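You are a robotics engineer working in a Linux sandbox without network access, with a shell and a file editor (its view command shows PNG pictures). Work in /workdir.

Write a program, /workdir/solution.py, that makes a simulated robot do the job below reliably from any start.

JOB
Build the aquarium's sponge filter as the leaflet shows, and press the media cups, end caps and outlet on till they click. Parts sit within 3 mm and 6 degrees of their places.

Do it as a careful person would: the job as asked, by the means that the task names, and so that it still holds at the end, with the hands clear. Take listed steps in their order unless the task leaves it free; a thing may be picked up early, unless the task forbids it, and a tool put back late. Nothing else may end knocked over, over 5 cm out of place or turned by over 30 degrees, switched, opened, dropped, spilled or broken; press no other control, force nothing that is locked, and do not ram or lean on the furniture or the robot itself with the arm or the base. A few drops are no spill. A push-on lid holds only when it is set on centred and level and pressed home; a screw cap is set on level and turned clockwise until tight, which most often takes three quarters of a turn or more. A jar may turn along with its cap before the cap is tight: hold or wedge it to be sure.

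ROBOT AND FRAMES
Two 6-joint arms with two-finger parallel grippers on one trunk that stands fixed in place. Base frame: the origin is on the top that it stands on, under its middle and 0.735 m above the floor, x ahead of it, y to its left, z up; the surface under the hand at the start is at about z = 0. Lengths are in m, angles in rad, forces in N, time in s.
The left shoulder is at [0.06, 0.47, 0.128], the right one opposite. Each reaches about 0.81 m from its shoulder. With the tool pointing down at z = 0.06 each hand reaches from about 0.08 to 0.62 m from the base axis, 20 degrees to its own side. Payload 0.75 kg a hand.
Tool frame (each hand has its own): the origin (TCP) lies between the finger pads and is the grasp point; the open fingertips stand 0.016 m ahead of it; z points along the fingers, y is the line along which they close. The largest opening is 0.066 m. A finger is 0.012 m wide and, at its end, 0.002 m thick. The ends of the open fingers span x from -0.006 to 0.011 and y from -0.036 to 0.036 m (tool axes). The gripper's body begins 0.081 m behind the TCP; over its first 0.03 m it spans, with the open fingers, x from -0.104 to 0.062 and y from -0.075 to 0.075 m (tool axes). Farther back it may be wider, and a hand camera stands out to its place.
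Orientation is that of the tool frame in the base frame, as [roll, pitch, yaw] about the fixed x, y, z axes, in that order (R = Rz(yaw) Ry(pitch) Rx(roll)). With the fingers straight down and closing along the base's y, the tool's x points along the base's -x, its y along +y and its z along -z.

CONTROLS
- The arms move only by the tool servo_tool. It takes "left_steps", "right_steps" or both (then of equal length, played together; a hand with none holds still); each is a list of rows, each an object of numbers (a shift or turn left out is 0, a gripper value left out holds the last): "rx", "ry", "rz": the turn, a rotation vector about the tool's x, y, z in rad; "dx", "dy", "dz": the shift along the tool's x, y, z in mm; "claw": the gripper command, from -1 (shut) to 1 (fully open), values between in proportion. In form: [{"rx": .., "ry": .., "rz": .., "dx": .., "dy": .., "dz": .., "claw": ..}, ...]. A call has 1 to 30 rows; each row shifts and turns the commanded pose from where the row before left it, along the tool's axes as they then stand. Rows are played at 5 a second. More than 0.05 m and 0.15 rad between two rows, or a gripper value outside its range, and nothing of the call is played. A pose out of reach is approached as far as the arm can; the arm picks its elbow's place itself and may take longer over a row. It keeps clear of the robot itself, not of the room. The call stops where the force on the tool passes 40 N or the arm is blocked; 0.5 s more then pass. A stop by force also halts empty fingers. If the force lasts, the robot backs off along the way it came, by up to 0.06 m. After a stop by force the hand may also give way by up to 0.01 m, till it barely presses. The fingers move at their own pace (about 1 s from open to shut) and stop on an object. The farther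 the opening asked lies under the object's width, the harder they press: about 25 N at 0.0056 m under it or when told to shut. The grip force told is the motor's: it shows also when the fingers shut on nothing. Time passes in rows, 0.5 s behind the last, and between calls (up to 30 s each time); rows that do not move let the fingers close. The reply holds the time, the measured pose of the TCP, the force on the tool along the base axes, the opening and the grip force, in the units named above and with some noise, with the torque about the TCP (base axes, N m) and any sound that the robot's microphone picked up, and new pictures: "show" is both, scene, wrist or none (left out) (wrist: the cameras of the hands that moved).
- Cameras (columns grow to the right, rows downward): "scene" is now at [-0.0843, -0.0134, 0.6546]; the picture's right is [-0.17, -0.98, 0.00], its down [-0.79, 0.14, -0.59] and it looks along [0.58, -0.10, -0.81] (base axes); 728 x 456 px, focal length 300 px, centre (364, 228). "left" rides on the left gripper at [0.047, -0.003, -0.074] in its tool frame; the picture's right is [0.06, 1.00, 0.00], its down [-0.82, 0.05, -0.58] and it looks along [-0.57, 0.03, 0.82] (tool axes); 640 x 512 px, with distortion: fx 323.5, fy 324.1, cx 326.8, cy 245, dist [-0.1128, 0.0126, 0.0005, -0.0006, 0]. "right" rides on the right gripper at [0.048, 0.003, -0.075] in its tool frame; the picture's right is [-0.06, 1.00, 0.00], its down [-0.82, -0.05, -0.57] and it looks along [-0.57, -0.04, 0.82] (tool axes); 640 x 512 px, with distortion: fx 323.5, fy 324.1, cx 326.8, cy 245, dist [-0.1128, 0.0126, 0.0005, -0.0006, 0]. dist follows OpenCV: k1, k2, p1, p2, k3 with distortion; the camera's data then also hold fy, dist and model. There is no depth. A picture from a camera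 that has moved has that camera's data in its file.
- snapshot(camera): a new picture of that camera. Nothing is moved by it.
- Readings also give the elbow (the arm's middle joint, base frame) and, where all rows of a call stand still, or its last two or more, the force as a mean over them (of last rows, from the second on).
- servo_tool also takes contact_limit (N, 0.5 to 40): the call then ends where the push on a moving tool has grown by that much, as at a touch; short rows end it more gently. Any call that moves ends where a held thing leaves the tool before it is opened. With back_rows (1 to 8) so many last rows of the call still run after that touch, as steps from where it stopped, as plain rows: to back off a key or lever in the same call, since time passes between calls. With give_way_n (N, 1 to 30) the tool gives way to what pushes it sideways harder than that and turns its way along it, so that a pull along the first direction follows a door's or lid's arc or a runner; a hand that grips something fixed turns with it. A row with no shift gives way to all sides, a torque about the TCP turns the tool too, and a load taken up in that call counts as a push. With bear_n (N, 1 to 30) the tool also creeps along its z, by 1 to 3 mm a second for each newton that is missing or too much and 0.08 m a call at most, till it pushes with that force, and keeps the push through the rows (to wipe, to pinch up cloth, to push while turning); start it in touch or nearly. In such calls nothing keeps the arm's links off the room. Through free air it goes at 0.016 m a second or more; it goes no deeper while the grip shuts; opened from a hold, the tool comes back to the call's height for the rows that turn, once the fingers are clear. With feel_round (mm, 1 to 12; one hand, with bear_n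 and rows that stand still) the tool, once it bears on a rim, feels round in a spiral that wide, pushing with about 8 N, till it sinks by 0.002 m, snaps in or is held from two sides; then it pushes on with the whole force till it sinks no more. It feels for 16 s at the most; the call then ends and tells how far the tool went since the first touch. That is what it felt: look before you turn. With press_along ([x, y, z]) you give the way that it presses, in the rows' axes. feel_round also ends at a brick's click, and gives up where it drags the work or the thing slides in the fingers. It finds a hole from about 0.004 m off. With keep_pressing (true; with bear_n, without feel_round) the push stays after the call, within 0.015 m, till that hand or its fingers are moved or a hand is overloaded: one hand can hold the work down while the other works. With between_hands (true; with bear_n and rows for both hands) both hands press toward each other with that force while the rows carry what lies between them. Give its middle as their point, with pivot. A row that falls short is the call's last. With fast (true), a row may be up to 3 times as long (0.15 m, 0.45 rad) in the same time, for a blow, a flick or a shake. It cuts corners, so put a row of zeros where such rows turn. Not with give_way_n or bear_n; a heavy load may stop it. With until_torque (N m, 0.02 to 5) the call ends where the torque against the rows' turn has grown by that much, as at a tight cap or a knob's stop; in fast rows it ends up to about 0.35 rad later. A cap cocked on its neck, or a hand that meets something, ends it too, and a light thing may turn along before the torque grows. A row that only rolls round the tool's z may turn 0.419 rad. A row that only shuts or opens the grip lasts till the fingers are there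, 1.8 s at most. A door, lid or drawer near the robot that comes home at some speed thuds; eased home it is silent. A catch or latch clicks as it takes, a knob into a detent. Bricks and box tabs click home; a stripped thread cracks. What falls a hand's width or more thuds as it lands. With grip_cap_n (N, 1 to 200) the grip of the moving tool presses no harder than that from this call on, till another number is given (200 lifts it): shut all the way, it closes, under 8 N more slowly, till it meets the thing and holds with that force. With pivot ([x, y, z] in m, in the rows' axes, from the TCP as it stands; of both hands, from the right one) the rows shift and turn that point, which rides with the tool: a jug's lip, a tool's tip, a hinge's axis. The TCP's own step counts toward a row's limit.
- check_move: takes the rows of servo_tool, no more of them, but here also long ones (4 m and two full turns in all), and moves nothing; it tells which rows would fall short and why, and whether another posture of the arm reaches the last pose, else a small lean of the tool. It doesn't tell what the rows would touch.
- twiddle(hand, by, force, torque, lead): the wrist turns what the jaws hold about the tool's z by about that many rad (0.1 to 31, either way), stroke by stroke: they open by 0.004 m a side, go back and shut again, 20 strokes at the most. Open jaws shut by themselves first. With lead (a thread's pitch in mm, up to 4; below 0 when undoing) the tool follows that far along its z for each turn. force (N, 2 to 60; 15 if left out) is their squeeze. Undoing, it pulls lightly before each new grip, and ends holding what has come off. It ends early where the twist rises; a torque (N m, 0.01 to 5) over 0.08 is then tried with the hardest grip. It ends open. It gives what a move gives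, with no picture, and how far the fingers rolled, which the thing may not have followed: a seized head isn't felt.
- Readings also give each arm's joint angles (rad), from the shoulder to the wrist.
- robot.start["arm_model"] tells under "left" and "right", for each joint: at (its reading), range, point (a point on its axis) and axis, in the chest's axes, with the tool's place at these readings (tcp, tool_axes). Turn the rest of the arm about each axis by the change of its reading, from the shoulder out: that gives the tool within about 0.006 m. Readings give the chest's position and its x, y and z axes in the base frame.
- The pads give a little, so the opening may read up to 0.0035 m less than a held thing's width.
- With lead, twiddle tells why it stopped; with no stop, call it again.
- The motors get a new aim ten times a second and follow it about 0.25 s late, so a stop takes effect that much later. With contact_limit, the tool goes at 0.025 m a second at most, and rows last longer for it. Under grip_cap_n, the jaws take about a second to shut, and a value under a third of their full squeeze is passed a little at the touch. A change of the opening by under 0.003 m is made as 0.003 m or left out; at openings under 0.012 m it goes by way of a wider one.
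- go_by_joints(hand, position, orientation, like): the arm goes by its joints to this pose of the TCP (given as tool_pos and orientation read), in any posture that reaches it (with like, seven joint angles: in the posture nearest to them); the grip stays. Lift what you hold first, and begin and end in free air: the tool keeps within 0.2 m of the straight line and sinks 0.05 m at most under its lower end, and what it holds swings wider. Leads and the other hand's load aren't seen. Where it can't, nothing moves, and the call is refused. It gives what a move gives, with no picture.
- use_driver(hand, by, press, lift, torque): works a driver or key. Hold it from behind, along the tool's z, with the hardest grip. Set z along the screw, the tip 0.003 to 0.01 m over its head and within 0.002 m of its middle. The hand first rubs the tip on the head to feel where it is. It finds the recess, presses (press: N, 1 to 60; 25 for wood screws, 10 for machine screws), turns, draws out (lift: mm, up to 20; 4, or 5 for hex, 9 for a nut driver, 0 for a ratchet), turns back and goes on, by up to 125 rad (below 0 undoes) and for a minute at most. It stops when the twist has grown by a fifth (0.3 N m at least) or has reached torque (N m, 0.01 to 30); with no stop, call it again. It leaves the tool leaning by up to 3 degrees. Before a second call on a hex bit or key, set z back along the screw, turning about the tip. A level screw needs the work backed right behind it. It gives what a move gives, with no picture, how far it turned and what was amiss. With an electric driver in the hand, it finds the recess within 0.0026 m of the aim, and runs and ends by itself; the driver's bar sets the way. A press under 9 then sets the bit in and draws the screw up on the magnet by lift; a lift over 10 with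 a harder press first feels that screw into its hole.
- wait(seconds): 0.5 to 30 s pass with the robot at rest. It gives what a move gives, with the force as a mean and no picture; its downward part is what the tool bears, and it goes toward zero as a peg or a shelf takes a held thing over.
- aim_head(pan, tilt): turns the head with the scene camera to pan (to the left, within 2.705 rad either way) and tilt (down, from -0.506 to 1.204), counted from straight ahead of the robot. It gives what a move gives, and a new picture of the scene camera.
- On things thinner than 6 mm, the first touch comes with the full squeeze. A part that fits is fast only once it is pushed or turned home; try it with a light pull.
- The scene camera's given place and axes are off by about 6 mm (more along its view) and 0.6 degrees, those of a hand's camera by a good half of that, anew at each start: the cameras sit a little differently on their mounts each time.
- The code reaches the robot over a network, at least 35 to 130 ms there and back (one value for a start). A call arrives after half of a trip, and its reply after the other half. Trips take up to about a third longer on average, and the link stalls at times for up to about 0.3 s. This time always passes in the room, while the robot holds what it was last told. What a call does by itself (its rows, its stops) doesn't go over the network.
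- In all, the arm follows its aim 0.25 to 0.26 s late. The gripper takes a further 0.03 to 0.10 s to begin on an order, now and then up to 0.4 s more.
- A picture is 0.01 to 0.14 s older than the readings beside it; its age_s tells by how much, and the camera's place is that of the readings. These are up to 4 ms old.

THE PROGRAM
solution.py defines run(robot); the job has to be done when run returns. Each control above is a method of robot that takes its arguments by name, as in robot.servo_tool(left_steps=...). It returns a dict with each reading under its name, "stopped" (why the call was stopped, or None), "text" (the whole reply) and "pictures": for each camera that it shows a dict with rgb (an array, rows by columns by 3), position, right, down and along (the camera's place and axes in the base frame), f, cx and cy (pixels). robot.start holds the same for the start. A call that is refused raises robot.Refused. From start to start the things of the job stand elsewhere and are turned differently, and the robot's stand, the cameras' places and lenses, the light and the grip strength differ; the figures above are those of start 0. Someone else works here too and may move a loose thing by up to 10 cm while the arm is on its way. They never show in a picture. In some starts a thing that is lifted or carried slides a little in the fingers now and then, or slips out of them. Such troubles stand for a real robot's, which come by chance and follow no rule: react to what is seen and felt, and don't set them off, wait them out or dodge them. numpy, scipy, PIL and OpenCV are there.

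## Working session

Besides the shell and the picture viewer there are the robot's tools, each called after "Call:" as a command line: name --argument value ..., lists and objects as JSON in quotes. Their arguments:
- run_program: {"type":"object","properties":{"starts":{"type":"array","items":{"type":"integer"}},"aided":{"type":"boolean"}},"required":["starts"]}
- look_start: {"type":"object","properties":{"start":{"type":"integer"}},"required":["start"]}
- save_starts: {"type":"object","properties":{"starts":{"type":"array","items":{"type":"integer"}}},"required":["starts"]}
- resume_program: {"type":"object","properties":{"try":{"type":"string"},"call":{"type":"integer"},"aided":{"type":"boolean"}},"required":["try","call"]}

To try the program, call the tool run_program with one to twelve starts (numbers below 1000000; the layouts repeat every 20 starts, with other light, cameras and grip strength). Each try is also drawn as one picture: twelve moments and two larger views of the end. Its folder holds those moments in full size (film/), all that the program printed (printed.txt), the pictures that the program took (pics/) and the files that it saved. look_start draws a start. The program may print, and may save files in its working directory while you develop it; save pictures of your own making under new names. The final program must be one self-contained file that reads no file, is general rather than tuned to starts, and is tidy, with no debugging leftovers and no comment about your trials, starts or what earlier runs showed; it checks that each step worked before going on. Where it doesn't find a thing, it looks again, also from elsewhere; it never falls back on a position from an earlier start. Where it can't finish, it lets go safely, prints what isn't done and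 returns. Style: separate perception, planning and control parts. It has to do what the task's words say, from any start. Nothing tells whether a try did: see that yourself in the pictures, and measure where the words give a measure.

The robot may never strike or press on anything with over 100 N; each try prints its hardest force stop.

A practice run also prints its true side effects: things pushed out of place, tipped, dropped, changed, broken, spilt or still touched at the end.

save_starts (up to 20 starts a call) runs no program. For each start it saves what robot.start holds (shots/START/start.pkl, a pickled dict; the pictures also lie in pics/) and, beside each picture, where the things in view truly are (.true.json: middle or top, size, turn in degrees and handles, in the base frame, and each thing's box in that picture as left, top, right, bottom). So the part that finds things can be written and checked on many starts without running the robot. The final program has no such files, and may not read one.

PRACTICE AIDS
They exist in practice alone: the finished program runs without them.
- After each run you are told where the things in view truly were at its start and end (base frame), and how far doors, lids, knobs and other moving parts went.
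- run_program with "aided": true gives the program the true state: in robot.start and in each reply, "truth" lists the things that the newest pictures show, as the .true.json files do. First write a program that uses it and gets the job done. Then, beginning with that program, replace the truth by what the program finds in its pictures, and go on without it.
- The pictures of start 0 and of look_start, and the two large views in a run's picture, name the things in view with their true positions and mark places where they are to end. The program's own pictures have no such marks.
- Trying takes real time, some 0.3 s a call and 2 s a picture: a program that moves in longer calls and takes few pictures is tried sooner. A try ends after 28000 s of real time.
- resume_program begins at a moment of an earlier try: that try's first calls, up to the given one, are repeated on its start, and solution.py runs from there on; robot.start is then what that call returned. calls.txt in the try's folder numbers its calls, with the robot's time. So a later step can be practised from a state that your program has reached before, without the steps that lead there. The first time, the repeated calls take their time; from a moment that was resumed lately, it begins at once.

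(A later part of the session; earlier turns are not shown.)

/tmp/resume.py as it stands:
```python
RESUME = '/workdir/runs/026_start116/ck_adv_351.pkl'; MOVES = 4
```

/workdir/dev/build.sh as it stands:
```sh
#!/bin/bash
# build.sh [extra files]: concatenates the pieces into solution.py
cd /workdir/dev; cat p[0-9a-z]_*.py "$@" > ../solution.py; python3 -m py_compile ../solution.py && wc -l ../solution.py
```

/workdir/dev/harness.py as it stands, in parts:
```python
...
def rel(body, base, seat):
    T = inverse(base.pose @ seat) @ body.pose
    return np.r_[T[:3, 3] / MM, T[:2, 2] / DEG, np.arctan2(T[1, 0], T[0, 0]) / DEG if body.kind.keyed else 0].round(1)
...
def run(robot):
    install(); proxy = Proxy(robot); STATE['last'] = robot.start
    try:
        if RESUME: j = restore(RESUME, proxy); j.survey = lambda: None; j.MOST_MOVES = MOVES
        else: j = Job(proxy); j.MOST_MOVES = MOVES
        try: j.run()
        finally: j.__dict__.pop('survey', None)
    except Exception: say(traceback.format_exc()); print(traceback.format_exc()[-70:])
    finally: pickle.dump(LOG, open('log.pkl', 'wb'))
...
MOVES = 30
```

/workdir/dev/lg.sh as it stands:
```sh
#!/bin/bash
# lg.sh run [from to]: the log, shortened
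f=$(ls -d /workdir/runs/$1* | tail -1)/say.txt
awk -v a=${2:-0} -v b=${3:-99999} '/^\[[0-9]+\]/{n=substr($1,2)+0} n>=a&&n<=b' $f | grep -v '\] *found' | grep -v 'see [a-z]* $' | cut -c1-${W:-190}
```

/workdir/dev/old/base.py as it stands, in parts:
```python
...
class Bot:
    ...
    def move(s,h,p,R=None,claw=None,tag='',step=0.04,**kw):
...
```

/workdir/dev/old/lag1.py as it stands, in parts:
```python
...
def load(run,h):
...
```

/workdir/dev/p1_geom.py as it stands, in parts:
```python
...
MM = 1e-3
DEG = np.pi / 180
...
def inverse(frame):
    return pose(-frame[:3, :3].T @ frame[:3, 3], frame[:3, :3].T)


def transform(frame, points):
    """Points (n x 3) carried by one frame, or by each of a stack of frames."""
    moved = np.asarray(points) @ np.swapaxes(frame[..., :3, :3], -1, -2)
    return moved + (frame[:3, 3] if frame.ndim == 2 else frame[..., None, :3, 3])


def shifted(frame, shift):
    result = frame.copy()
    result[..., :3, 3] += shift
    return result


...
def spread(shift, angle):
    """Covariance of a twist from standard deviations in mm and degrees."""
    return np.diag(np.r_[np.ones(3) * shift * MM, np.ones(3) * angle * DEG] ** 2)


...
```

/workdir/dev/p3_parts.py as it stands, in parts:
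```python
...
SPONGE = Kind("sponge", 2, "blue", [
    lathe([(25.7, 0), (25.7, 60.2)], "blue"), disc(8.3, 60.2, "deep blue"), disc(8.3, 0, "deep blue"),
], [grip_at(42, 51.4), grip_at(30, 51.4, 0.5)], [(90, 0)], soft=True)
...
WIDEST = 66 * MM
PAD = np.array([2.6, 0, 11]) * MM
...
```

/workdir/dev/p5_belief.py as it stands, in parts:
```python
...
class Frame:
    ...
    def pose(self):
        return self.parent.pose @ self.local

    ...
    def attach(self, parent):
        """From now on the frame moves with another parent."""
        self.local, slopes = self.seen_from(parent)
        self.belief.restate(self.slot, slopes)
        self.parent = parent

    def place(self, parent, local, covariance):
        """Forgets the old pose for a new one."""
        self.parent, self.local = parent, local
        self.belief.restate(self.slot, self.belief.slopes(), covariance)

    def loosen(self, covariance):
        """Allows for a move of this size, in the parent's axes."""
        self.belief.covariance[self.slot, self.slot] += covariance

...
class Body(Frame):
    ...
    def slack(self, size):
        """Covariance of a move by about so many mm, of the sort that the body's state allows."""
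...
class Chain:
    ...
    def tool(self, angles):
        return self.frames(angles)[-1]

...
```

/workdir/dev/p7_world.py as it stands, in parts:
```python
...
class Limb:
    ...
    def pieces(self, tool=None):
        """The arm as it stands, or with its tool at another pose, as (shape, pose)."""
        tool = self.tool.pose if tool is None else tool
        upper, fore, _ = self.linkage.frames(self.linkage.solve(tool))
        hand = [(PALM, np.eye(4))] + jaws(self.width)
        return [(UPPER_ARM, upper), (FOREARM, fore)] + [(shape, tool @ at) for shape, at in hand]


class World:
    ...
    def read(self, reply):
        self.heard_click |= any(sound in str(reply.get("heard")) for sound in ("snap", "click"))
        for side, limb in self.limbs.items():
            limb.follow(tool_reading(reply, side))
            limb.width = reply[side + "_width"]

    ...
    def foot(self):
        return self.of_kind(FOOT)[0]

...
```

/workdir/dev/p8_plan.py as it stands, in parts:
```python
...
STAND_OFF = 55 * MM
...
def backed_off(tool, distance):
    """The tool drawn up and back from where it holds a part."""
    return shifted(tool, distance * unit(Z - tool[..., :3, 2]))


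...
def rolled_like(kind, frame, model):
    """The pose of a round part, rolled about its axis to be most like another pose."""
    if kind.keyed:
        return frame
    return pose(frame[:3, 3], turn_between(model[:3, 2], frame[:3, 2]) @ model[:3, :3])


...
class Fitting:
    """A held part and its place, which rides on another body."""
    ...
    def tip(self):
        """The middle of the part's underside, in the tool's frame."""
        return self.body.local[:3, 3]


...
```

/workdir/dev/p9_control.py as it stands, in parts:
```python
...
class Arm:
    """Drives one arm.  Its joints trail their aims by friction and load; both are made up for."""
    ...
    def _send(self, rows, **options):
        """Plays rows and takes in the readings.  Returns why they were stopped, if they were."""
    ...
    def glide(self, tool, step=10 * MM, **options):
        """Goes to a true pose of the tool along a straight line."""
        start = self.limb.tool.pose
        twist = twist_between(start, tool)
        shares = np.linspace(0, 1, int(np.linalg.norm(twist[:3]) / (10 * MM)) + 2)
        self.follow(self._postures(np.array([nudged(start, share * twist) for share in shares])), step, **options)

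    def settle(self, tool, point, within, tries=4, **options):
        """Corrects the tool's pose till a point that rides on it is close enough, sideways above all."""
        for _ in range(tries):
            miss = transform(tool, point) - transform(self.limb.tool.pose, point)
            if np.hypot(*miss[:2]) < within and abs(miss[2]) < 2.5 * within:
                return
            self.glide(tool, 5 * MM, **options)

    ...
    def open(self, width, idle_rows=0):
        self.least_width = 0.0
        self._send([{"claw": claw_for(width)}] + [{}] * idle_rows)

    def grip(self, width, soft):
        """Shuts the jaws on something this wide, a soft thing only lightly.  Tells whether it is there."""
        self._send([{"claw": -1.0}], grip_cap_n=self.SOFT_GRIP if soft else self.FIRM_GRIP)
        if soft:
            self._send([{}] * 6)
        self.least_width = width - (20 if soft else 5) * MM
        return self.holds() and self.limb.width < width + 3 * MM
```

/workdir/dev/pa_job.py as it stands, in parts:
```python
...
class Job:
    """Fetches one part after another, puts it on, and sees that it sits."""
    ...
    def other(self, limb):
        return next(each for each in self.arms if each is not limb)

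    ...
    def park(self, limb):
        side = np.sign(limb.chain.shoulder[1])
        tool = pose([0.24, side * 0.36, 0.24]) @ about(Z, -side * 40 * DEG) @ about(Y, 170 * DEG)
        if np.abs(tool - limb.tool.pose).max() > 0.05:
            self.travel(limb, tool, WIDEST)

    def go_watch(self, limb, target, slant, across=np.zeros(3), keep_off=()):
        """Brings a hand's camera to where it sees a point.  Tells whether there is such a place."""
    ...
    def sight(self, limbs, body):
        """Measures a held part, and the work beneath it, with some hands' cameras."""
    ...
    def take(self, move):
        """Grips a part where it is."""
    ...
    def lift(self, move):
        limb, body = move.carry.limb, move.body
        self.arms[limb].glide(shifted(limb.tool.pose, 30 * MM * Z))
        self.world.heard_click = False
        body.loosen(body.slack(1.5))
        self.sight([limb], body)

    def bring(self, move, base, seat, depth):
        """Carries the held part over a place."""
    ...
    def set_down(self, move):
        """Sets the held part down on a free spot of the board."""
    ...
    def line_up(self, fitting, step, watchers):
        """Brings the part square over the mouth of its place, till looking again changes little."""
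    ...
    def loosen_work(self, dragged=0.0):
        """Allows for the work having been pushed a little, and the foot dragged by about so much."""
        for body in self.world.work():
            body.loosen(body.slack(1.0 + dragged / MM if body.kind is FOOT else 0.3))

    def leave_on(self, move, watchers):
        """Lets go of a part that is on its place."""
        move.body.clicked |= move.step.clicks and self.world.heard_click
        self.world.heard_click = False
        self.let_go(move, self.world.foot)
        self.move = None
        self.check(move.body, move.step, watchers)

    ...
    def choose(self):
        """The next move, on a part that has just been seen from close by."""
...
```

```bash
cd /workdir/dev; cat > mres.py <<'E'
#!/usr/bin/env python3
# mres.py moves run:call ... [extra files]: build for resuming from any of several checkpoints (chosen by the robot's time)
import sys, glob, pickle, subprocess
moves, table, extra = int(sys.argv[1]), {}, []
for a in sys.argv[2:]:
    if ':' not in a: extra.append(a); continue
    run, call = a.split(':'); d = sorted(glob.glob('/workdir/runs/' + run + '*'))[-1]
    assert glob.glob(f'{d}/ck_adv_{call}.pkl'), a
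    L = pickle.load(open(d + '/log.pkl', 'rb')); table[L[int(call) - 1][2]['time_s']] = f'{d}/ck_adv_{call}.pkl'
open('/tmp/resume.py', 'w').write('''
TABLE = %r; MOVES = %d
_run = run
def run(robot):
    global RESUME
    RESUME = TABLE[min(TABLE, key=lambda t: abs(t - robot.start['time_s']))]
    _run(robot)
''' % (table, moves))
print(table.keys()); subprocess.run(['./build.sh', 'harness.py', '/tmp/resume.py'] + extra)
E
chmod +x mres.py
cat > exp2.py <<'E'


def _tz(b):
    s = min([t for t in STATE['truth'] if 'sponge' in t['name']], key=lambda t: np.linalg.norm(np.array(t['centre'])[:2] - b.pose[:2, 3]))
    r = min([t for t in STATE['truth'] if 'strainer' in t['name']], key=lambda t: np.linalg.norm(np.array(t['centre'])[:2] - b.pose[:2, 3]))
    return np.round((np.array(s['centre']) - np.array(r['centre'])) * 1000 - [0, 0, 73]).astype(int).tolist(), s['tilt'], r['tilt']
Arm.SOFT_GRIP = 1.5
def put_on(self, move):
    step, body, limb = move.step, move.body, move.carry.limb
    arm, helper = self.arms[limb], self.other(limb)
    fitting = self.bring(move, self.world.foot, step.seat, step.depth)
    sweep = limb.pieces(fitting.tool(0)) + limb.pieces(backed_off(fitting.tool(0), STAND_OFF))
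    mouth, across = transform(self.world.foot.pose @ step.seat, step.depth * Z), np.cross(limb.tool.pose[:3, 1], Z)
    watchers = [limb] + [helper] * self.go_watch(helper, mouth, 60 * DEG, across, sweep)
    builtins.print('jaws along', limb.tool.pose[:2, 1].round(1))
    for aside in np.array([(0, 0, 0), (1.5, 0, 0), (-1.5, 0, 0), (0, 1.5, 0), (0, -1.5, 0), (0, 0, 0), (3, 0, 0), (0, 3, 0)]) * MM:
        fitting.seat = shifted(step.seat, aside)
        self.line_up(fitting, step, watchers)
        a = _tz(body), round(limb.width / MM, 1)
        arm.glide(fitting.tool(step.depth - 9 * MM), 2.5 * MM, free=False)
        b = _tz(body), round(limb.width / MM, 1), rel(body, fitting.base, step.seat)[:3]
        body.loosen(spread(np.array([1.5, 1.5, 4]), 3)); self.sight(watchers, body)
        builtins.print(aside[:2] / MM, *a, '->', *b, 'seen', rel(body, fitting.base, step.seat)[:5])
        arm.glide(fitting.tool(step.depth + 12 * MM)); self.loosen_work(); body.loosen(body.slack(1))
    raise SystemExit
Job.put_on = put_on
E
sed -i 's/except Exception: say(traceback/except SystemExit: pass\n    except Exception: say(traceback/' harness.py
grep -B1 "TAKE spon" /workdir/runs/032_start{219,217,202}/say.txt >/dev/null; for s in 219 217 202; do grep "ROUND open [54]" /workdir/runs/032_start$s/say.txt | cut -c1-40; done
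```

```text
[198] ROUND open 5 t 503.6 cpu 154 worst
[230] ROUND open 4 t 580.3 cpu 167 worst
[263] ROUND open 4 t 651.1 cpu 180 worst
[307] ROUND open 4 t 763.8 cpu 199 worst
[349] ROUND open 4 t 872.5 cpu 219 worst
[391] ROUND open 4 t 971.3 cpu 234 worst
[434] ROUND open 4 t 1076.7 cpu 249 wors
[476] ROUND open 4 t 1176.9 cpu 265 wors
[196] ROUND open 5 t 534.7 cpu 163 worst
[234] ROUND open 5 t 625.2 cpu 181 worst
[263] ROUND open 4 t 706.1 cpu 200 worst
[293] ROUND open 4 t 776.9 cpu 213 worst
[209] ROUND open 5 t 541.2 cpu 160 worst
[242] ROUND open 5 t 618.5 cpu 173 worst
[279] ROUND open 4 t 708.2 cpu 188 worst
```

```bash
cd /workdir/dev; ./mres.py 1 032_start219:230 032_start217:196 032_start202:209 032_start217:263 exp2.py; ls /workdir/runs/032_start219 | head -5
```

```text
calls.txt
ck_adv_12.pkl
ck_adv_130.pkl
ck_adv_165.pkl
ck_adv_198.pkl
Traceback (most recent call last):
  File "/workdir/dev/./mres.py", line 9, in <module>
    L = pickle.load(open(d + '/log.pkl', 'rb')); table[L[int(call) - 1][2]['time_s']] = f'{d}/ck_adv_{call}.pkl'
                                                       ~~~~~~~~~~~~~~~~~~~^^^^^^^^^^
KeyError: 'time_s'
```

Call:
resume_program --try "032_start219" --call 230 --aided true

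```text
start 219: the program crashed; ended at 581 s after 0 calls; force stops 0; side effects: none; picture: runs/034_start219/film.png
truly, at the start (base frame, m): strainer middle [0.489, -0.061, 0.052], turned -48.0 degrees; filter sponge middle [0.306, 0.175, 0.039], turned 81.0 degrees; strainer middle [0.469, -0.12, 0.052], turned 151.0 degrees; filter sponge middle [0.425, -0.296, 0.039], turned 123.0 degrees; lift tube middle [0.469, 0.005, 0.089], turned -90.0 degrees; media cup middle [0.485, 0.15, 0.032], turned -81.0 degrees; end cap middle [0.366, 0.259, 0.018], turned -172.0 degrees; media cup middle [0.292, -0.287, 0.032], turned 80.0 degrees; end cap middle [0.319, -0.416, 0.018], turned -80.0 degrees; outlet middle [0.421, -0.101, 0.021], turned 96.0 degrees; weighted filter foot middle [0.34, -0.065, 0.026], turned -90.0 degrees; work board middle [0.362, -0.065, 0.012], turned -90.0 degrees; leaflet middle [0.656, -0.077, 0.133], turned -93.0 degrees
truly, at the end (base frame, m): strainer middle [0.338, -0.128, 0.111], turned 45.0 degrees; filter sponge middle [0.338, 0.0, 0.113], turned -137.0 degrees; strainer middle [0.338, 0.001, 0.111], turned 23.0 degrees; filter sponge middle [0.425, -0.296, 0.039], turned 123.0 degrees; lift tube middle [0.338, -0.063, 0.113], turned -90.0 degrees; media cup middle [0.338, 0.0, 0.056], turned -87.0 degrees; end cap middle [0.366, 0.259, 0.018], turned -172.0 degrees; media cup middle [0.338, -0.128, 0.056], turned 131.0 degrees; end cap middle [0.319, -0.416, 0.018], turned -79.0 degrees; outlet middle [0.252, -0.206, 0.021], turned 0.0 degrees; weighted filter foot middle [0.338, -0.064, 0.026], turned -90.0 degrees; work board middle [0.362, -0.065, 0.012], turned -90.0 degrees; leaflet middle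 [0.656, -0.077, 0.133], turned -93.0 degrees
Traceback (most recent call last):
  File "solution.py", line 2299, in run
    j = Job(proxy); j.survey(); j.overlook()
  File "solution.py", line 1794, in __init__
    self.robot, self.world = robot, World(robot.start)
                                    ~~~~~^^^^^^^^^^^^^
  File "solution.py", line 1073, in __init__
    self.limbs = {side: Limb(self.belief, start, side) for side in ("left", "right")}
                        ~~~~^^^^^^^^^^^^^^^^^^^^^^^^^^
  File "solution.py", line 1041, in __init__
    self.mount = inverse(self.reading) @ Picture(side, start["pictures"][side]).reported
                                                       ~~~~~~~~~~~~~~~~~^^^^^^
KeyError: 'left'
```

Call:
resume_program --try "032_start217" --call 196 --aided true

```text
start 217: the program crashed; ended at 536 s after 0 calls; force stops 0; side effects: none; picture: runs/035_start217/film.png
truly, at the start (base frame, m): strainer middle [0.491, 0.096, 0.052], turned -67.0 degrees; filter sponge middle [0.398, 0.419, 0.039], turned -96.0 degrees; strainer middle [0.299, -0.11, 0.052], turned -149.0 degrees; filter sponge middle [0.426, -0.264, 0.039], turned 157.0 degrees; lift tube middle [0.469, 0.155, 0.089], turned -90.0 degrees; media cup middle [0.282, 0.3, 0.032], turned 32.0 degrees; end cap middle [0.496, 0.358, 0.018], turned -130.0 degrees; media cup middle [0.446, -0.012, 0.032], turned -41.0 degrees; end cap middle [0.309, -0.219, 0.018], turned -147.0 degrees; outlet middle [0.472, -0.114, 0.021], turned 32.0 degrees; weighted filter foot middle [0.34, 0.085, 0.026], turned -90.0 degrees; work board middle [0.362, 0.085, 0.012], turned -90.0 degrees; leaflet middle [0.655, 0.044, 0.133], turned -87.0 degrees
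truly, at the end (base frame, m): strainer middle [0.338, 0.026, 0.111], turned 29.0 degrees; filter sponge middle [0.398, 0.419, 0.039], turned -96.0 degrees; strainer middle [0.338, 0.153, 0.111], turned -145.0 degrees; filter sponge middle [0.426, -0.264, 0.039], turned 157.0 degrees; lift tube middle [0.338, 0.09, 0.113], turned 12.0 degrees; media cup middle [0.338, 0.153, 0.056], turned 16.0 degrees; end cap middle [0.496, 0.358, 0.018], turned -130.0 degrees; media cup middle [0.338, 0.025, 0.056], turned -57.0 degrees; end cap middle [0.309, -0.219, 0.018], turned -147.0 degrees; outlet middle [0.386, -0.173, 0.021], turned 30.0 degrees; weighted filter foot middle [0.338, 0.089, 0.026], turned -90.0 degrees; work board middle [0.362, 0.085, 0.012], turned -90.0 degrees; leaflet middle [0.655, 0.044, 0.133], turned -87.0 degrees
Traceback (most recent call last):
  File "solution.py", line 2299, in run
    j = Job(proxy); j.survey(); j.overlook()
  File "solution.py", line 1794, in __init__
    self.robot, self.world = robot, World(robot.start)
                                    ~~~~~^^^^^^^^^^^^^
  File "solution.py", line 1073, in __init__
    self.limbs = {side: Limb(self.belief, start, side) for side in ("left", "right")}
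                        ~~~~^^^^^^^^^^^^^^^^^^^^^^^^^^
  File "solution.py", line 1041, in __init__
    self.mount = inverse(self.reading) @ Picture(side, start["pictures"][side]).reported
                                                       ~~~~~~~~~~~~~~~~~^^^^^^
KeyError: 'left'
```

```bash
cd /workdir/dev; python3 - <<'E'
s=open('mres.py').read()
s=s.replace("table[L[int(call) - 1][2]['time_s']] =","o = L[int(call) - 1][2]; table[o['time_s'] if 'time_s' in o else 1000 * float(sum(list(o['pictures'].values())[0]['position']))] =")
s=s.replace("    RESUME = TABLE[min(TABLE, key=lambda t: abs(t - robot.start['time_s']))]","    o = robot.start; key = o['time_s'] if 'time_s' in o else 1000 * float(sum(list(o['pictures'].values())[0]['position']))\n    RESUME = TABLE[min(TABLE, key=lambda t: abs(t - key))]")
open('mres.py','w').write(s)
E
./mres.py 1 032_start219:230 032_start217:196 032_start202:209 032_start217:263 exp2.py
```

```text
2328 ../solution.py
dict_keys([380.09999999999997, 477.50000000000006, 691.0, 441.2])
```

Call:
resume_program --try "032_start219" --call 230 --aided true

```text
start 219: the program ran to its end; ended at 581 s after 0 calls; force stops 0; side effects: none; picture: runs/036_start219/film.png
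truly, at the start (base frame, m): strainer middle [0.489, -0.061, 0.052], turned -48.0 degrees; filter sponge middle [0.306, 0.175, 0.039], turned 81.0 degrees; strainer middle [0.469, -0.12, 0.052], turned 151.0 degrees; filter sponge middle [0.425, -0.296, 0.039], turned 123.0 degrees; lift tube middle [0.469, 0.005, 0.089], turned -90.0 degrees; media cup middle [0.485, 0.15, 0.032], turned -81.0 degrees; end cap middle [0.366, 0.259, 0.018], turned -172.0 degrees; media cup middle [0.292, -0.287, 0.032], turned 80.0 degrees; end cap middle [0.319, -0.416, 0.018], turned -80.0 degrees; outlet middle [0.421, -0.101, 0.021], turned 96.0 degrees; weighted filter foot middle [0.34, -0.065, 0.026], turned -90.0 degrees; work board middle [0.362, -0.065, 0.012], turned -90.0 degrees; leaflet middle [0.656, -0.077, 0.133], turned -93.0 degrees
truly, at the end (base frame, m): strainer middle [0.338, -0.128, 0.111], turned 45.0 degrees; filter sponge middle [0.338, 0.0, 0.113], turned -137.0 degrees; strainer middle [0.338, 0.001, 0.111], turned 23.0 degrees; filter sponge middle [0.425, -0.296, 0.039], turned 123.0 degrees; lift tube middle [0.338, -0.063, 0.113], turned -90.0 degrees; media cup middle [0.338, 0.0, 0.056], turned -87.0 degrees; end cap middle [0.366, 0.259, 0.018], turned -172.0 degrees; media cup middle [0.338, -0.128, 0.056], turned 131.0 degrees; end cap middle [0.319, -0.416, 0.018], turned -79.0 degrees; outlet middle [0.252, -0.206, 0.021], turned 0.0 degrees; weighted filter foot middle [0.338, -0.064, 0.026], turned -90.0 degrees; work board middle [0.362, -0.065, 0.012], turned -90.0 degrees; leaflet middle [0.656, -0.077, 0.133], turned -93.0 degrees
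 ^^^^^^^^^^^^
AttributeError: 'dict' object has no attribute 'points'
```

Call:
resume_program --try "032_start217" --call 196 --aided true

```text
start 217: the program ran to its end; ended at 536 s after 0 calls; force stops 0; side effects: none; picture: runs/037_start217/film.png
truly, at the start (base frame, m): strainer middle [0.491, 0.096, 0.052], turned -67.0 degrees; filter sponge middle [0.398, 0.419, 0.039], turned -96.0 degrees; strainer middle [0.299, -0.11, 0.052], turned -149.0 degrees; filter sponge middle [0.426, -0.264, 0.039], turned 157.0 degrees; lift tube middle [0.469, 0.155, 0.089], turned -90.0 degrees; media cup middle [0.282, 0.3, 0.032], turned 32.0 degrees; end cap middle [0.496, 0.358, 0.018], turned -130.0 degrees; media cup middle [0.446, -0.012, 0.032], turned -41.0 degrees; end cap middle [0.309, -0.219, 0.018], turned -147.0 degrees; outlet middle [0.472, -0.114, 0.021], turned 32.0 degrees; weighted filter foot middle [0.34, 0.085, 0.026], turned -90.0 degrees; work board middle [0.362, 0.085, 0.012], turned -90.0 degrees; leaflet middle [0.655, 0.044, 0.133], turned -87.0 degrees
truly, at the end (base frame, m): strainer middle [0.338, 0.026, 0.111], turned 29.0 degrees; filter sponge middle [0.398, 0.419, 0.039], turned -96.0 degrees; strainer middle [0.338, 0.153, 0.111], turned -145.0 degrees; filter sponge middle [0.426, -0.264, 0.039], turned 157.0 degrees; lift tube middle [0.338, 0.09, 0.113], turned 12.0 degrees; media cup middle [0.338, 0.153, 0.056], turned 16.0 degrees; end cap middle [0.496, 0.358, 0.018], turned -130.0 degrees; media cup middle [0.338, 0.025, 0.056], turned -57.0 degrees; end cap middle [0.309, -0.219, 0.018], turned -147.0 degrees; outlet middle [0.386, -0.173, 0.021], turned 30.0 degrees; weighted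 filter foot middle [0.338, 0.089, 0.026], turned -90.0 degrees; work board middle [0.362, 0.085, 0.012], turned -90.0 degrees; leaflet middle [0.655, 0.044, 0.133], turned -87.0 degrees
 ^^^^^^^^^^^^
AttributeError: 'dict' object has no attribute 'points'
```

```bash
cd /workdir/dev; sed -i 's/TABLE/CKS/g' mres.py; ./mres.py 1 032_start219:230 032_start217:196 032_start202:209 032_start217:263 exp2.py
```

```text
2328 ../solution.py
dict_keys([380.09999999999997, 477.50000000000006, 691.0, 441.2])
```

Call:
resume_program --try "032_start219" --call 230 --aided true

```text
start 219: the program ran to its end; ended at 635 s after 18 calls; force stops 1, the hardest at 40 N; side effects: sponge filter board is still touched; picture: runs/038_start219/film.png
truly, at the start (base frame, m): strainer middle [0.489, -0.061, 0.052], turned -48.0 degrees; filter sponge middle [0.306, 0.175, 0.039], turned 81.0 degrees; strainer middle [0.469, -0.12, 0.052], turned 151.0 degrees; filter sponge middle [0.425, -0.296, 0.039], turned 123.0 degrees; lift tube middle [0.469, 0.005, 0.089], turned -90.0 degrees; media cup middle [0.485, 0.15, 0.032], turned -81.0 degrees; end cap middle [0.366, 0.259, 0.018], turned -172.0 degrees; media cup middle [0.292, -0.287, 0.032], turned 80.0 degrees; end cap middle [0.319, -0.416, 0.018], turned -80.0 degrees; outlet middle [0.421, -0.101, 0.021], turned 96.0 degrees; weighted filter foot middle [0.34, -0.065, 0.026], turned -90.0 degrees; work board middle [0.362, -0.065, 0.012], turned -90.0 degrees; leaflet middle [0.656, -0.077, 0.133], turned -93.0 degrees
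truly, at the end (base frame, m): strainer middle [0.341, -0.128, 0.111], turned 41.0 degrees; filter sponge middle [0.349, 0.0, 0.113], turned -135.0 degrees; strainer middle [0.348, 0.0, 0.111], turned 19.0 degrees; filter sponge middle [0.425, -0.296, 0.039], turned 123.0 degrees; lift tube middle [0.345, -0.064, 0.113], turned -93.0 degrees; media cup middle [0.349, 0.0, 0.056], turned -90.0 degrees; end cap middle [0.366, 0.259, 0.018], turned -172.0 degrees; media cup middle [0.342, -0.128, 0.056], turned 127.0 degrees; end cap middle [0.319, -0.416, 0.018], turned -80.0 degrees; outlet middle [0.252, -0.206, 0.021], turned 0.0 degrees; weighted filter foot middle [0.345, -0.064, 0.026], turned -93.0 degrees; work board middle [0.362, -0.065, 0.012], turned -90.0 degrees; leaflet middle [0.656, -0.077, 0.133], turned -93.0 degrees
there is no free way for the right arm
there is no free way for the right arm
there is no free way for the right arm
the right arm stopped in row 10 (right hand): the force on the tool pa
not done: the sponge is not home on its place
not done: the sponge is not home on its place
not done: the end cap is not home on its place
not done: the end cap is not home on its place
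not done: the outlet is not home on its place
```

```bash
cd /workdir/dev; W=200 ./lg.sh 038 | head -40; cat /tmp/resume.py; python3 - <<'E'
import pickle
for s,c in (('219',230),('217',196),('202',209),('217',263)):
    L=pickle.load(open(f'/workdir/runs/032_start{s}/log.pkl','rb')); print(s,c,[ (L[i][0],L[i][1].get('camera')) for i in range(c-3,c+1)])
E
sed -n 226,233p /workdir/runs/032_start219/calls.txt | cut -c1-100
```

```text
[196] ROUND open 5 t 0 cpu 1 worst h,t [0.6 0.6]
[201]   see scene spon:1.00/24/4.8 !bloc:0.00/40/0.0
[206]   see left boar:1.00/129/5.0 !foot:0.33/61/2.4 !cup:0.12/33/2.1 !bloc:0.00/108/0.0 !stra:0.01/99/0.0 spon:0.88/47/5.0 !outl:0.07/75/2.8 !cap:0.00/45/0.0
[206]    refute left foot False 907 misfit 0.82 share 0.07 [340.  92.  26.] foot [345, -64, 26] t0
[206]    refute left outlet False 259 misfit 0.64 share -0.04 [ 388. -171.   21.] outlet [252, -206, 21] t90
[206]    refute left end cap True 156 misfit 0.88 share -0.86 [ 311. -217.   18.] cap [366, 259, 18] t0; cap [319, -416, 18] t0
[206]    new outl [ 254. -205.   21.] t90 0.77/0.95  outlet [252, -206, 21] t90
[206] TROUBLE there is no free way for the right arm
[208] TROUBLE there is no free way for the right arm
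[210] TROUBLE there is no free way for the right arm
[214]    << servo_tool stopped in row 10 (right hand): the force on the tool passed its limit at 40 N (the readings are from after the stop); the commanded pose is now the measured one []
[214] TROUBLE the right arm stopped in row 10 (right hand): the force on the tool passed its limit at 40 N (the readings are from after the stop); the commanded pose is now the measured one
[214] TROUBLE not done: the sponge is not home on its place
[214] TROUBLE not done: the sponge is not home on its place
[214] TROUBLE not done: the end cap is not home on its place
[214] TROUBLE not done: the end cap is not home on its place
[214] TROUBLE not done: the outlet is not home on its place

CKS = {380.09999999999997: '/workdir/runs/032_start219/ck_adv_230.pkl', 477.50000000000006: '/workdir/runs/032_start217/ck_adv_196.pkl', 691.0: '/workdir/runs/032_start202/ck_adv_209.pkl', 441.2: '/workdir/runs/032_start217/ck_adv_263.pkl'}; MOVES = 1
_run = run
def run(robot):
    global RESUME
    o = robot.start; key = o['time_s'] if 'time_s' in o else 1000 * float(sum(list(o['pictures'].values())[0]['position']))
    RESUME = CKS[min(CKS, key=lambda t: abs(t - key))]
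    _run(robot)
219 230 [('servo_tool', None), ('snapshot', 'left'), ('snapshot', 'right'), ('servo_tool', None)]
217 196 [('servo_tool', None), ('snapshot', 'left'), ('snapshot', 'right'), ('servo_tool', None)]
202 209 [('servo_tool', None), ('snapshot', 'right'), ('snapshot', 'left'), ('servo_tool', None)]
217 263 [('servo_tool', None), ('snapshot', 'left'), ('snapshot', 'right'), ('servo_tool', None)]
226 575.9 s servo_tool
227 577.7 s servo_tool
228 580.3 s servo_tool
229 580.3 s snapshot
230 581.0 s snapshot
231 588.2 s servo_tool
232 589.5 s servo_tool
233 594.5 s servo_tool
```

```bash
cd /workdir/dev; cat > mres.py <<'E'
#!/usr/bin/env python3
# mres.py moves run:call ... [extra files]: build for resuming from any of several checkpoints (chosen by the robot's time)
import sys, glob, subprocess
moves, table, extra = int(sys.argv[1]), {}, []
for a in sys.argv[2:]:
    if ':' not in a: extra.append(a); continue
    run, call = a.split(':'); d = sorted(glob.glob('/workdir/runs/' + run + '*'))[-1]
    assert glob.glob(f'{d}/ck_adv_{call}.pkl'), a
    t = [float(l.split()[1]) for l in open(d + '/calls.txt') if l.split()[0] == call][0]; table[t] = f'{d}/ck_adv_{call}.pkl'
open('/tmp/resume.py', 'w').write('''
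CKS = %r; MOVES = %d
_run = run
def run(robot):
    global RESUME
    key = robot.start['time_s']; t = min(CKS, key=lambda t: abs(t - key)); assert abs(t - key) < 1, (t, key)
    RESUME = CKS[t]
    _run(robot)
''' % (table, moves))
print(list(table)); subprocess.run(['./build.sh', 'harness.py', '/tmp/resume.py'] + extra)
E
./mres.py 1 032_start219:230 032_start217:196 032_start202:209 032_start217:263 exp2.py
```

```text
2328 ../solution.py
[581.0, 535.5, 542.3, 707.1]
```

Call:
resume_program --try "032_start219" --call 230 --aided true

```text
start 219: the program ran to its end; ended at 752 s after 110 calls; force stops 0; side effects: none; picture: runs/039_start219/film.png
truly, at the start (base frame, m): strainer middle [0.489, -0.061, 0.052], turned -48.0 degrees; filter sponge middle [0.306, 0.175, 0.039], turned 81.0 degrees; strainer middle [0.469, -0.12, 0.052], turned 151.0 degrees; filter sponge middle [0.425, -0.296, 0.039], turned 123.0 degrees; lift tube middle [0.469, 0.005, 0.089], turned -90.0 degrees; media cup middle [0.485, 0.15, 0.032], turned -81.0 degrees; end cap middle [0.366, 0.259, 0.018], turned -172.0 degrees; media cup middle [0.292, -0.287, 0.032], turned 80.0 degrees; end cap middle [0.319, -0.416, 0.018], turned -80.0 degrees; outlet middle [0.421, -0.101, 0.021], turned 96.0 degrees; weighted filter foot middle [0.34, -0.065, 0.026], turned -90.0 degrees; work board middle [0.362, -0.065, 0.012], turned -90.0 degrees; leaflet middle [0.656, -0.077, 0.133], turned -93.0 degrees
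truly, at the end (base frame, m): strainer middle [0.339, -0.128, 0.111], turned 45.0 degrees; filter sponge middle [0.338, 0.0, 0.113], turned -137.0 degrees; strainer middle [0.338, 0.001, 0.111], turned 23.0 degrees; filter sponge middle [0.26, -0.324, 0.039], turned -86.0 degrees; lift tube middle [0.338, -0.063, 0.113], turned -90.0 degrees; media cup middle [0.338, 0.0, 0.056], turned -87.0 degrees; end cap middle [0.366, 0.259, 0.018], turned -172.0 degrees; media cup middle [0.338, -0.128, 0.056], turned 131.0 degrees; end cap middle [0.319, -0.416, 0.018], turned -79.0 degrees; outlet middle [0.252, -0.206, 0.021], turned 0.0 degrees; weighted filter foot middle [0.338, -0.064, 0.026], turned -90.0 degrees; work board middle [0.362, -0.065, 0.012], turned -90.0 degrees
jaws along [-0.7  0.7]
[0. 0.] ([1, 0, 5], 1, 0) 46.2 -> ([3, 1, -3], 4, 0) 46.1 [ 1.1  1.4 62.2] seen [ 0.3  1.1 70.1  2.6  2.7]
[1.5 0. ] ([2, 0, 5], 0, 0) 46.2 -> ([1, 0, -3], 2, 1) 46.1 [ 1.1  0.7 63.9] seen [ 0.5  0.7 70.   1.8  1.7]
[-1.5  0. ] ([-1, 0, 4], 0, 0) 46.2 -> ([-1, -3, -3], 4, 1) 46.2 [-1.3  0.2 63. ] seen [-0.8  1.9 69.5 -1.1 -4.6]
[0.  1.5] ([0, 2, 4], 0, 0) 46.2 -> ([2, 2, -3], 3, 0) 46.3 [ 1.7  2.  65. ] seen [ 0.3  1.7 69.8  3.2  2.8]
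[ 0.  -1.5] ([0, -3, 4], 1, 0) 46.3 -> ([-1, -3, -3], 5, 2) 46.6 [ 0.7 -1.7 63.3] seen [ 0.7 -0.9 70.1 -1.8 -3.3]
[0. 0.] ([1, 0, 3], 1, 0) 46.3 -> ([0, -1, -11], 1, 1) 50.5 [-0.8 -0.7 58.4] seen [-0.8 -0.4 62.2  1.5  1.3]
the sponge is not seen in the hand
not done: the sponge is not home on its place
not done: the end cap is not home on its place
not done: the end cap is not home on its place
not done: the outlet is not home on its place
```

```bash
cd /workdir/dev; cat > exp3.py <<'E'


def _tz(b, foot, seat):
    p = (foot.pose @ seat)[:2, 3]
    s = min([t for t in STATE['truth'] if 'sponge' in t['name']], key=lambda t: np.linalg.norm(np.array(t['centre'])[:2] - p))
    r = min([t for t in STATE['truth'] if 'strainer' in t['name']], key=lambda t: np.linalg.norm(np.array(t['centre'])[:2] - p))
    return np.round((np.array(s['centre']) - np.array(r['centre'])) * 1000 - [0, 0, 73]).astype(int).tolist(), s['tilt']
os.environ['NOOV'] = '1'
Arm.SOFT_GRIP = CAPN
RNG = np.random.default_rng(SEED); DONE = []
_advance = Job.advance
def advance(self):
    move = self.choose(); limb = move.carry.limb
    if move.step.kind is not SPONGE: raise SystemExit
    self.park(self.other(limb)); self.move = move; self.take(move)
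    if move.spot is not None:
        self.strategy.relays[move.body] += 1; self.lift(move); self.set_down(move); return
    step, body = move.step, move.body; arm, helper = self.arms[limb], self.other(limb)
    if body.step:
        fitting = Fitting(limb, body, self.world.foot, step.seat); arm.glide(fitting.tool(step.depth + 15 * MM)); body.step = None
    self.lift(move)
    fitting = self.bring(move, self.world.foot, step.seat, step.depth)
    sweep = limb.pieces(fitting.tool(0)) + limb.pieces(backed_off(fitting.tool(0), STAND_OFF))
    mouth, across = transform(self.world.foot.pose @ step.seat, step.depth * Z), np.cross(limb.tool.pose[:3, 1], Z)
    watchers = [limb] + [helper] * self.go_watch(helper, mouth, 60 * DEG, across, sweep)
    while True:
        if len(DONE) >= len(PLAN): raise SystemExit
        variant, r = PLAN[len(DONE)]; a = RNG.uniform(0, 2 * np.pi)
        fitting.seat = shifted(step.seat, r * MM * np.array([np.cos(a), np.sin(a), 0]))
        self.line_up(fitting, step, watchers)
        n0 = STATE['n']
        if variant == 'hover': arm.settle(fitting.tool(step.depth + 1.5 * MM), fitting.tip(), 1.0 * MM, tries=6)
        if variant == 'touch':
            arm.settle(fitting.tool(step.depth + 2 * MM), fitting.tip(), 1.0 * MM, tries=6); arm.glide(fitting.tool(step.depth - 2.5 * MM), 2.5 * MM, free=False)
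        R = rel(body, fitting.base, step.seat); jaw = (inverse(self.world.foot.pose) @ limb.tool.pose)[:2, 1]
        along = R[:2] @ jaw; acr = R[0] * jaw[1] - R[1] * jaw[0]
        out = [variant, 'n', STATE['n'] - n0, 'off %.1f (jaw %.1f free %.1f) h %.1f' % (np.hypot(*R[:2]), along, acr, R[2] - 71.1), *_tz(body, fitting.base, step.seat), 'w', round(limb.width / MM, 1)]
        before = body.local.copy(); held = limb.tool.pose
        arm.open(EASE * MM, idle_rows=4)
        res = _tz(body, fitting.base, step.seat); out += ['->', round(limb.width / MM, 1), *res]
        ok = res[0][2] < -65 and abs(res[0][0]) < 4 and abs(res[0][1]) < 4
        DONE.append(ok); builtins.print(*out, '' if ok else 'BAD')
        if not ok:
            body.step = step; self.leave_on(move, watchers); return
        fitting.seat = step.seat
        arm.open(WIDEST); body.attach(self.world.foot); body.place(self.world.foot, rolled_like(SPONGE, step.seat, body.local), spread(0.5, 1))
        tool = body.pose @ inverse(STATE.setdefault('grasp', before))
        arm.glide(tool); arm.settle(tool, PAD, 1.5 * MM); arm.grip(51.4 * MM, True); body.attach(limb.tool)
        arm.glide(fitting.tool(step.depth + 14 * MM)); self.loosen_work(); body.loosen(body.slack(1.5))
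Job.advance = advance
E
cat > /tmp/par.py <<'E'
CAPN = 2; SEED = 1; EASE = 52.5
PLAN = [('hover', 0)] * 4 + [('touch', 0)] * 3 + [('hover', 1.5), ('touch', 1.5)] * 4 + [('hover', 2.5), ('touch', 2.5)] * 4
E
./mres.py 12 032_start219:230 032_start217:196 032_start202:209 032_start217:263 /tmp/par.py exp3.py
```

```text
2354 ../solution.py
[581.0, 535.5, 542.3, 707.1]
```

Call:
resume_program --try "032_start219" --call 230 --aided true

```text
start 219: the program ran to its end; ended at 1118 s after 365 calls; force stops 0; side effects: filter sponge1 is still touched; picture: runs/040_start219/film.png
truly, at the start (base frame, m): strainer middle [0.489, -0.061, 0.052], turned -48.0 degrees; filter sponge middle [0.306, 0.175, 0.039], turned 81.0 degrees; strainer middle [0.469, -0.12, 0.052], turned 151.0 degrees; filter sponge middle [0.425, -0.296, 0.039], turned 123.0 degrees; lift tube middle [0.469, 0.005, 0.089], turned -90.0 degrees; media cup middle [0.485, 0.15, 0.032], turned -81.0 degrees; end cap middle [0.366, 0.259, 0.018], turned -172.0 degrees; media cup middle [0.292, -0.287, 0.032], turned 80.0 degrees; end cap middle [0.319, -0.416, 0.018], turned -80.0 degrees; outlet middle [0.421, -0.101, 0.021], turned 96.0 degrees; weighted filter foot middle [0.34, -0.065, 0.026], turned -90.0 degrees; work board middle [0.362, -0.065, 0.012], turned -90.0 degrees; leaflet middle [0.656, -0.077, 0.133], turned -93.0 degrees
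truly, at the end (base frame, m): strainer middle [0.339, -0.128, 0.111], turned 63.0 degrees; filter sponge middle [0.338, 0.0, 0.113], turned -137.0 degrees; strainer middle [0.338, 0.0, 0.111], turned 23.0 degrees; filter sponge middle [0.338, -0.129, 0.197], turned 135.0 degrees; lift tube middle [0.338, -0.063, 0.113], turned -90.0 degrees; media cup middle [0.338, 0.0, 0.056], turned -87.0 degrees; end cap middle [0.366, 0.259, 0.018], turned -172.0 degrees; media cup middle [0.339, -0.128, 0.056], turned 131.0 degrees; end cap middle [0.319, -0.416, 0.018], turned -79.0 degrees; outlet middle [0.252, -0.206, 0.021], turned 0.0 degrees; weighted filter foot middle [0.338, -0.064, 0.026], turned -90.0 degrees; work board middle [0.362, -0.065, 0.012], turned -90.0 degrees; leaflet middle [0.656, -0.077, 0.133], turned -93.0 degrees
hover n 2 off 1.1 (jaw 1.0 free 0.4) h 1.5 [1, 1, 0] 1 w 45.4 -> 52.3 [0, 0, -71] 0 
hover n 3 off 0.4 (jaw 0.4 free 0.1) h -0.1 [1, 0, -2] 1 w 51.6 -> 51.6 [1, 0, -71] 0 
hover n 2 off 1.3 (jaw 0.3 free 1.2) h 1.8 [1, 0, 0] 0 w 51.6 -> 52.6 [0, 0, -71] 0 
hover n 1 off 1.6 (jaw 0.4 free 1.6) h 1.6 [1, 0, 0] 1 w 50.5 -> 51.5 [0, 0, -71] 0 
touch n 7 off 0.8 (jaw -0.0 free 0.8) h -0.7 [1, 0, -2] 0 w 50.5 -> 53.5 [0, 0, -71] 0 
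touch n 4 off 0.9 (jaw 0.1 free 0.8) h -0.2 [0, 0, -2] 0 w 50.5 -> 53.5 [0, 0, -71] 0 
touch n 4 off 1.8 (jaw 1.3 free 1.3) h -2.4 [0, 1, -3] 0 w 50.8 -> 51.8 [0, 1, -71] 0 
hover n 1 off 2.4 (jaw 2.4 free 0.0) h 2.1 [-2, 1, 1] 0 w 51.1 -> 51.1 [0, 0, -71] 0 
touch n 2 off 0.7 (jaw 0.5 free 0.5) h -1.5 [0, -1, -3] 0 w 51.5 -> 51.5 [1, 0, -71] 0 
hover n 1 off 2.2 (jaw 0.3 free 2.2) h -0.5 [1, 0, -2] 0 w 50.6 -> 51.6 [-1, 0, -71] 0 
touch n 3 off 0.9 (jaw -0.1 free 0.9) h -3.7 [0, -1, -5] 1 w 51.0 -> 51.0 [0, 0, -71] 0 
hover n 1 off 1.5 (jaw 1.5 free 0.1) h 1.2 [-1, 0, 0] 0 w 46.6 -> 52.6 [-1, -1, -71] 0 
touch n 3 off 2.6 (jaw 2.2 free 1.3) h -2.0 [-1, 1, -3] 0 w 50.5 -> 51.6 [0, 0, -71] 0 
hover n 3 off 0.1 (jaw -0.1 free 0.1) h 1.1 [-1, -2, 0] 1 w 51.2 -> 52.2 [0, 0, -71] 0 
touch n 5 off 2.6 (jaw 2.3 free 1.2) h -2.4 [-1, 1, -4] 0 w 50.5 -> 53.5 [0, 0, -71] 0 
hover n 1 off 3.3 (jaw 3.3 free -0.5) h 1.1 [-4, 0, -1] 1 w 50.8 -> 50.8 [0, 0, -71] 0 
touch n 4 off 5.2 (jaw 0.8 free 5.1) h -3.7 [1, 1, -5] 7 w 51.4 -> 52.4 [-1, 0, -71] 0 
hover n 1 off 3.4 (jaw 3.2 free 1.0) h 1.4 [-3, 0, 0] 1 w 51.5 -> 51.5 [0, 0, -71] 0 
touch n 2 off 4.0 (jaw 1.9 free 3.5) h -3.7 [0, 1, -5] 1 w 50.6 -> 51.6 [0, 0, -71] 0 
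hover n 1 off 4.2 (jaw 2.0 free 3.7) h -0.2 [0, 1, -2] 0 w 50.6 -> 50.6 [0, 0, -71] 0 
touch n 2 off 0.9 (jaw -0.9 free 0.1) h -3.0 [-1, -3, -4] 6 w 51.4 -> 52.6 [-1, 0, -71] 0 
hover n 1 off 3.5 (jaw 2.2 free 2.7) h 2.8 [-1, 1, 1] 1 w 50.5 -> 53.5 [0, -1, -71] 0 
touch n 2 off 3.1 (jaw 3.0 free 0.8) h -2.1 [-2, 0, -4] 1 w 51.4 -> 52.7 [0, 1, -71] 0
```

```bash
cd /workdir/dev; python3 - <<'E'
s=open('exp3.py').read()
s=s.replace("arm.glide(fitting.tool(step.depth + 14 * MM)); self.loosen_work()","""arm.glide(fitting.tool(step.depth + 14 * MM))
        for cap in (4, 6, 9, 12):
            if limb.width > 47.5 * MM: arm._send([{'claw': -1.0}] + [{}] * 3, grip_cap_n=cap)
        self.loosen_work()""")
open('exp3.py','w').write(s)
E
cat > /tmp/par.py <<'E'
CAPN = 2; SEED = 2; EASE = 53.5
PLAN = [('hover', 0), ('touch', 0)] * 2 + [('hover', 1.5), ('touch', 1.5)] * 4 + [('hover', 2.5), ('touch', 2.5)] * 5
E
./mres.py 14 032_start219:230 032_start217:196 032_start202:209 032_start217:263 /tmp/par.py exp3.py
```

```text
2357 ../solution.py
[581.0, 535.5, 542.3, 707.1]
```

Call:
resume_program --try "032_start217" --call 196 --aided true

```text
start 217: the program ran to its end; ended at 1726 s after 528 calls; force stops 0; side effects: none; picture: runs/041_start217/film.png
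truly, at the start (base frame, m): strainer middle [0.491, 0.096, 0.052], turned -67.0 degrees; filter sponge middle [0.398, 0.419, 0.039], turned -96.0 degrees; strainer middle [0.299, -0.11, 0.052], turned -149.0 degrees; filter sponge middle [0.426, -0.264, 0.039], turned 157.0 degrees; lift tube middle [0.469, 0.155, 0.089], turned -90.0 degrees; media cup middle [0.282, 0.3, 0.032], turned 32.0 degrees; end cap middle [0.496, 0.358, 0.018], turned -130.0 degrees; media cup middle [0.446, -0.012, 0.032], turned -41.0 degrees; end cap middle [0.309, -0.219, 0.018], turned -147.0 degrees; outlet middle [0.472, -0.114, 0.021], turned 32.0 degrees; weighted filter foot middle [0.34, 0.085, 0.026], turned -90.0 degrees; work board middle [0.362, 0.085, 0.012], turned -90.0 degrees; leaflet middle [0.655, 0.044, 0.133], turned -87.0 degrees
truly, at the end (base frame, m): strainer middle [0.337, 0.027, 0.111], turned 30.0 degrees; filter sponge middle [0.522, 0.007, 0.034], turned 77.0 degrees; strainer middle [0.329, 0.155, 0.114], turned -131.0 degrees; filter sponge middle [0.426, -0.264, 0.039], turned 157.0 degrees; lift tube middle [0.336, 0.091, 0.113], turned 15.0 degrees; media cup middle [0.335, 0.154, 0.056], turned 16.0 degrees; end cap middle [0.496, 0.358, 0.018], turned -130.0 degrees; media cup middle [0.337, 0.026, 0.056], turned -56.0 degrees; weighted filter foot middle [0.336, 0.09, 0.026], turned -89.0 degrees; work board middle [0.362, 0.085, 0.012], turned -90.0 degrees; leaflet middle [0.655, 0.044, 0.133], turned -87.0 degrees
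hover n 1 off 0.9 (jaw 0.8 free 0.4) h 2.2 [2, 2, 1] 1 w 46.2 -> 53.1 [-1, 1, -71] 0 
touch n 2 off 1.0 (jaw -0.4 free 0.9) h -2.0 [2, 1, -3] 1 w 50.4 -> 53.3 [0, -1, -71] 0 
hover n 1 off 1.2 (jaw 0.7 free 1.0) h 0.7 [1, 1, -1] 1 w 50.6 -> 53.6 [0, 0, -71] 0 
touch n 2 off 0.2 (jaw -0.2 free 0.1) h -3.9 [1, 2, -5] 1 w 50.4 -> 53.3 [0, 0, -71] 0 
hover n 1 off 1.7 (jaw 1.3 free 1.1) h 0.7 [1, 0, -1] 1 w 50.4 -> 53.6 [0, 0, -71] 0 
touch n 2 off 2.4 (jaw 2.4 free 0.0) h -3.3 [2, -1, -5] 1 w 50.2 -> 53.1 [0, 0, -71] 0 
hover n 1 off 1.2 (jaw -0.9 free 0.9) h 1.1 [2, 2, 0] 1 w 50.6 -> 53.6 [0, 0, -71] 0 
touch n 2 off 0.5 (jaw -0.3 free -0.4) h -1.1 [2, 1, -3] 1 w 50.4 -> 53.3 [0, 0, -71] 0 
hover n 1 off 1.5 (jaw -1.2 free 1.0) h 0.5 [2, 2, -1] 0 w 50.4 -> 53.3 [-1, 0, -71] 0 
touch n 2 off 3.2 (jaw 3.2 free 0.3) h -2.3 [1, -1, -4] 1 w 50.2 -> 53.1 [0, 0, -71] 0 
hover n 0 off 3.1 (jaw 2.0 free 2.4) h 3.9 [0, 0, 2] 1 w 50.6 -> 53.6 [1, -1, -71] 0 
touch n 3 off 2.4 (jaw -0.8 free -2.3) h 1.2 [4, 2, 0] 2 w 50.4 -> 53.3 [1, 0, -71] 0 
hover n 1 off 3.6 (jaw -0.0 free 3.6) h 0.8 [-1, 2, -1] 1 w 51.2 -> 53.6 [1, 0, -71] 0 
touch n 2 off 2.3 (jaw 2.2 free 0.6) h -3.1 [1, -1, -5] 0 w 51.2 -> 53.6 [0, 0, -71] 0 
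hover n 1 off 3.6 (jaw -0.0 free 3.6) h 2.1 [0, 2, 0] 0 w 51.0 -> 53.3 [0, 0, -71] 0 
touch n 3 off 3.6 (jaw 3.2 free 1.6) h -3.7 [-1, -1, -6] 0 w 51.2 -> 52.5 [-1, 0, -71] 0 
hover n 2 off 2.5 (jaw -0.9 free -2.4) h 1.7 [5, 0, 0] 1 w 51.0 -> 52.7 [23, -5, -13] 40 BAD
the sponge has not stayed on
touch n 3 off 4.3 (jaw -1.9 free -3.9) h -1.3 [-1, -3, 0] 0 w 40.7 -> 53.8 [-5, -5, -9] 16 BAD
the sponge has not stayed on
hover n 1 off 3.0 (jaw -1.4 free -2.7) h 0.2 [-2, 1, -2] 0 w 50.6 -> 53.8 [0, 0, -71] 0 
touch n 69 off 204.8 (jaw 78.9 free -141.0) h 251.3 [128, -140, 233] 51 w 50.2 -> 53.1 [193, -148, -153] 90 BAD
the sponge has not stayed on
there is no free way for the left arm
there is no free way for the left arm
there is no free way for the left arm
there is no free way for the left arm
there is no free way for the left arm
there is no free way for the left arm
there is no free way for the left arm
not done: the sponge is not home on its place
not done: the sponge is not home on its place
not done: the end cap is not home on its place
not done: the end cap is not home on its place
not done: the outlet is not home on its place
```

```bash
cd /workdir/dev; grep -n "TROUBLE\|ROUND\|TAKE\|<<" /workdir/runs/041_start217/say.txt | cut -c1-200 | tail -32
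```

```text
1:[196] ROUND open 5 t 0 cpu 1 worst h,t [0.6 0.6]
4:[202] TAKE spon left cost 0.2 slants 29 29 w 51  [399. 423.  39.] t0 sponge [398, 419, 39] t0; sponge [426, -264, 39] t0
219:[516] TROUBLE the sponge has not stayed on
220:[516] ROUND open 5 t 1051.2 cpu 41 worst h,t [2.8 0.9]
238:[537] TAKE spon left cost 1.4 slants 40 50 w 51  [531. 136.  35.] t90 sponge [529, 132, 35] t90; sponge [426, -264, 39] t0
260:[565] TROUBLE the sponge has not stayed on
261:[565] ROUND open 5 t 1195.1 cpu 73 worst h,t [1.3 1.1]
265:[570] TAKE spon left cost 0.3 slants 13 29 w 51  [333. 153. 176.] t16 sponge [333, 149, 175] t16; sponge [426, -264, 39] t0
308:[718]    << servo_tool None ['heard: thud']
312:[724] TROUBLE the sponge has not stayed on
313:[724] ROUND open 5 t 1725.5 cpu 96 worst h,t [4.4 7.3]
314:[724] TROUBLE there is no free way for the left arm
315:[724] ROUND open 5 t 1725.5 cpu 97 worst h,t [4.4 7.3]
316:[724] TROUBLE there is no free way for the left arm
317:[724] ROUND open 5 t 1725.5 cpu 98 worst h,t [4.4 7.3]
318:[724] TROUBLE there is no free way for the left arm
319:[724] ROUND open 5 t 1725.5 cpu 100 worst h,t [4.4 7.3]
320:[724] TROUBLE there is no free way for the left arm
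321:[724] TROUBLE there is no free way for the left arm
322:[724] TROUBLE there is no free way for the left arm
323:[724] TROUBLE there is no free way for the left arm
324:[724] TROUBLE not done: the sponge is not home on its place
325:[724] TROUBLE not done: the sponge is not home on its place
326:[724] TROUBLE not done: the end cap is not home on its place
327:[724] TROUBLE not done: the end cap is not home on its place
328:[724] TROUBLE not done: the outlet is not home on its place
```

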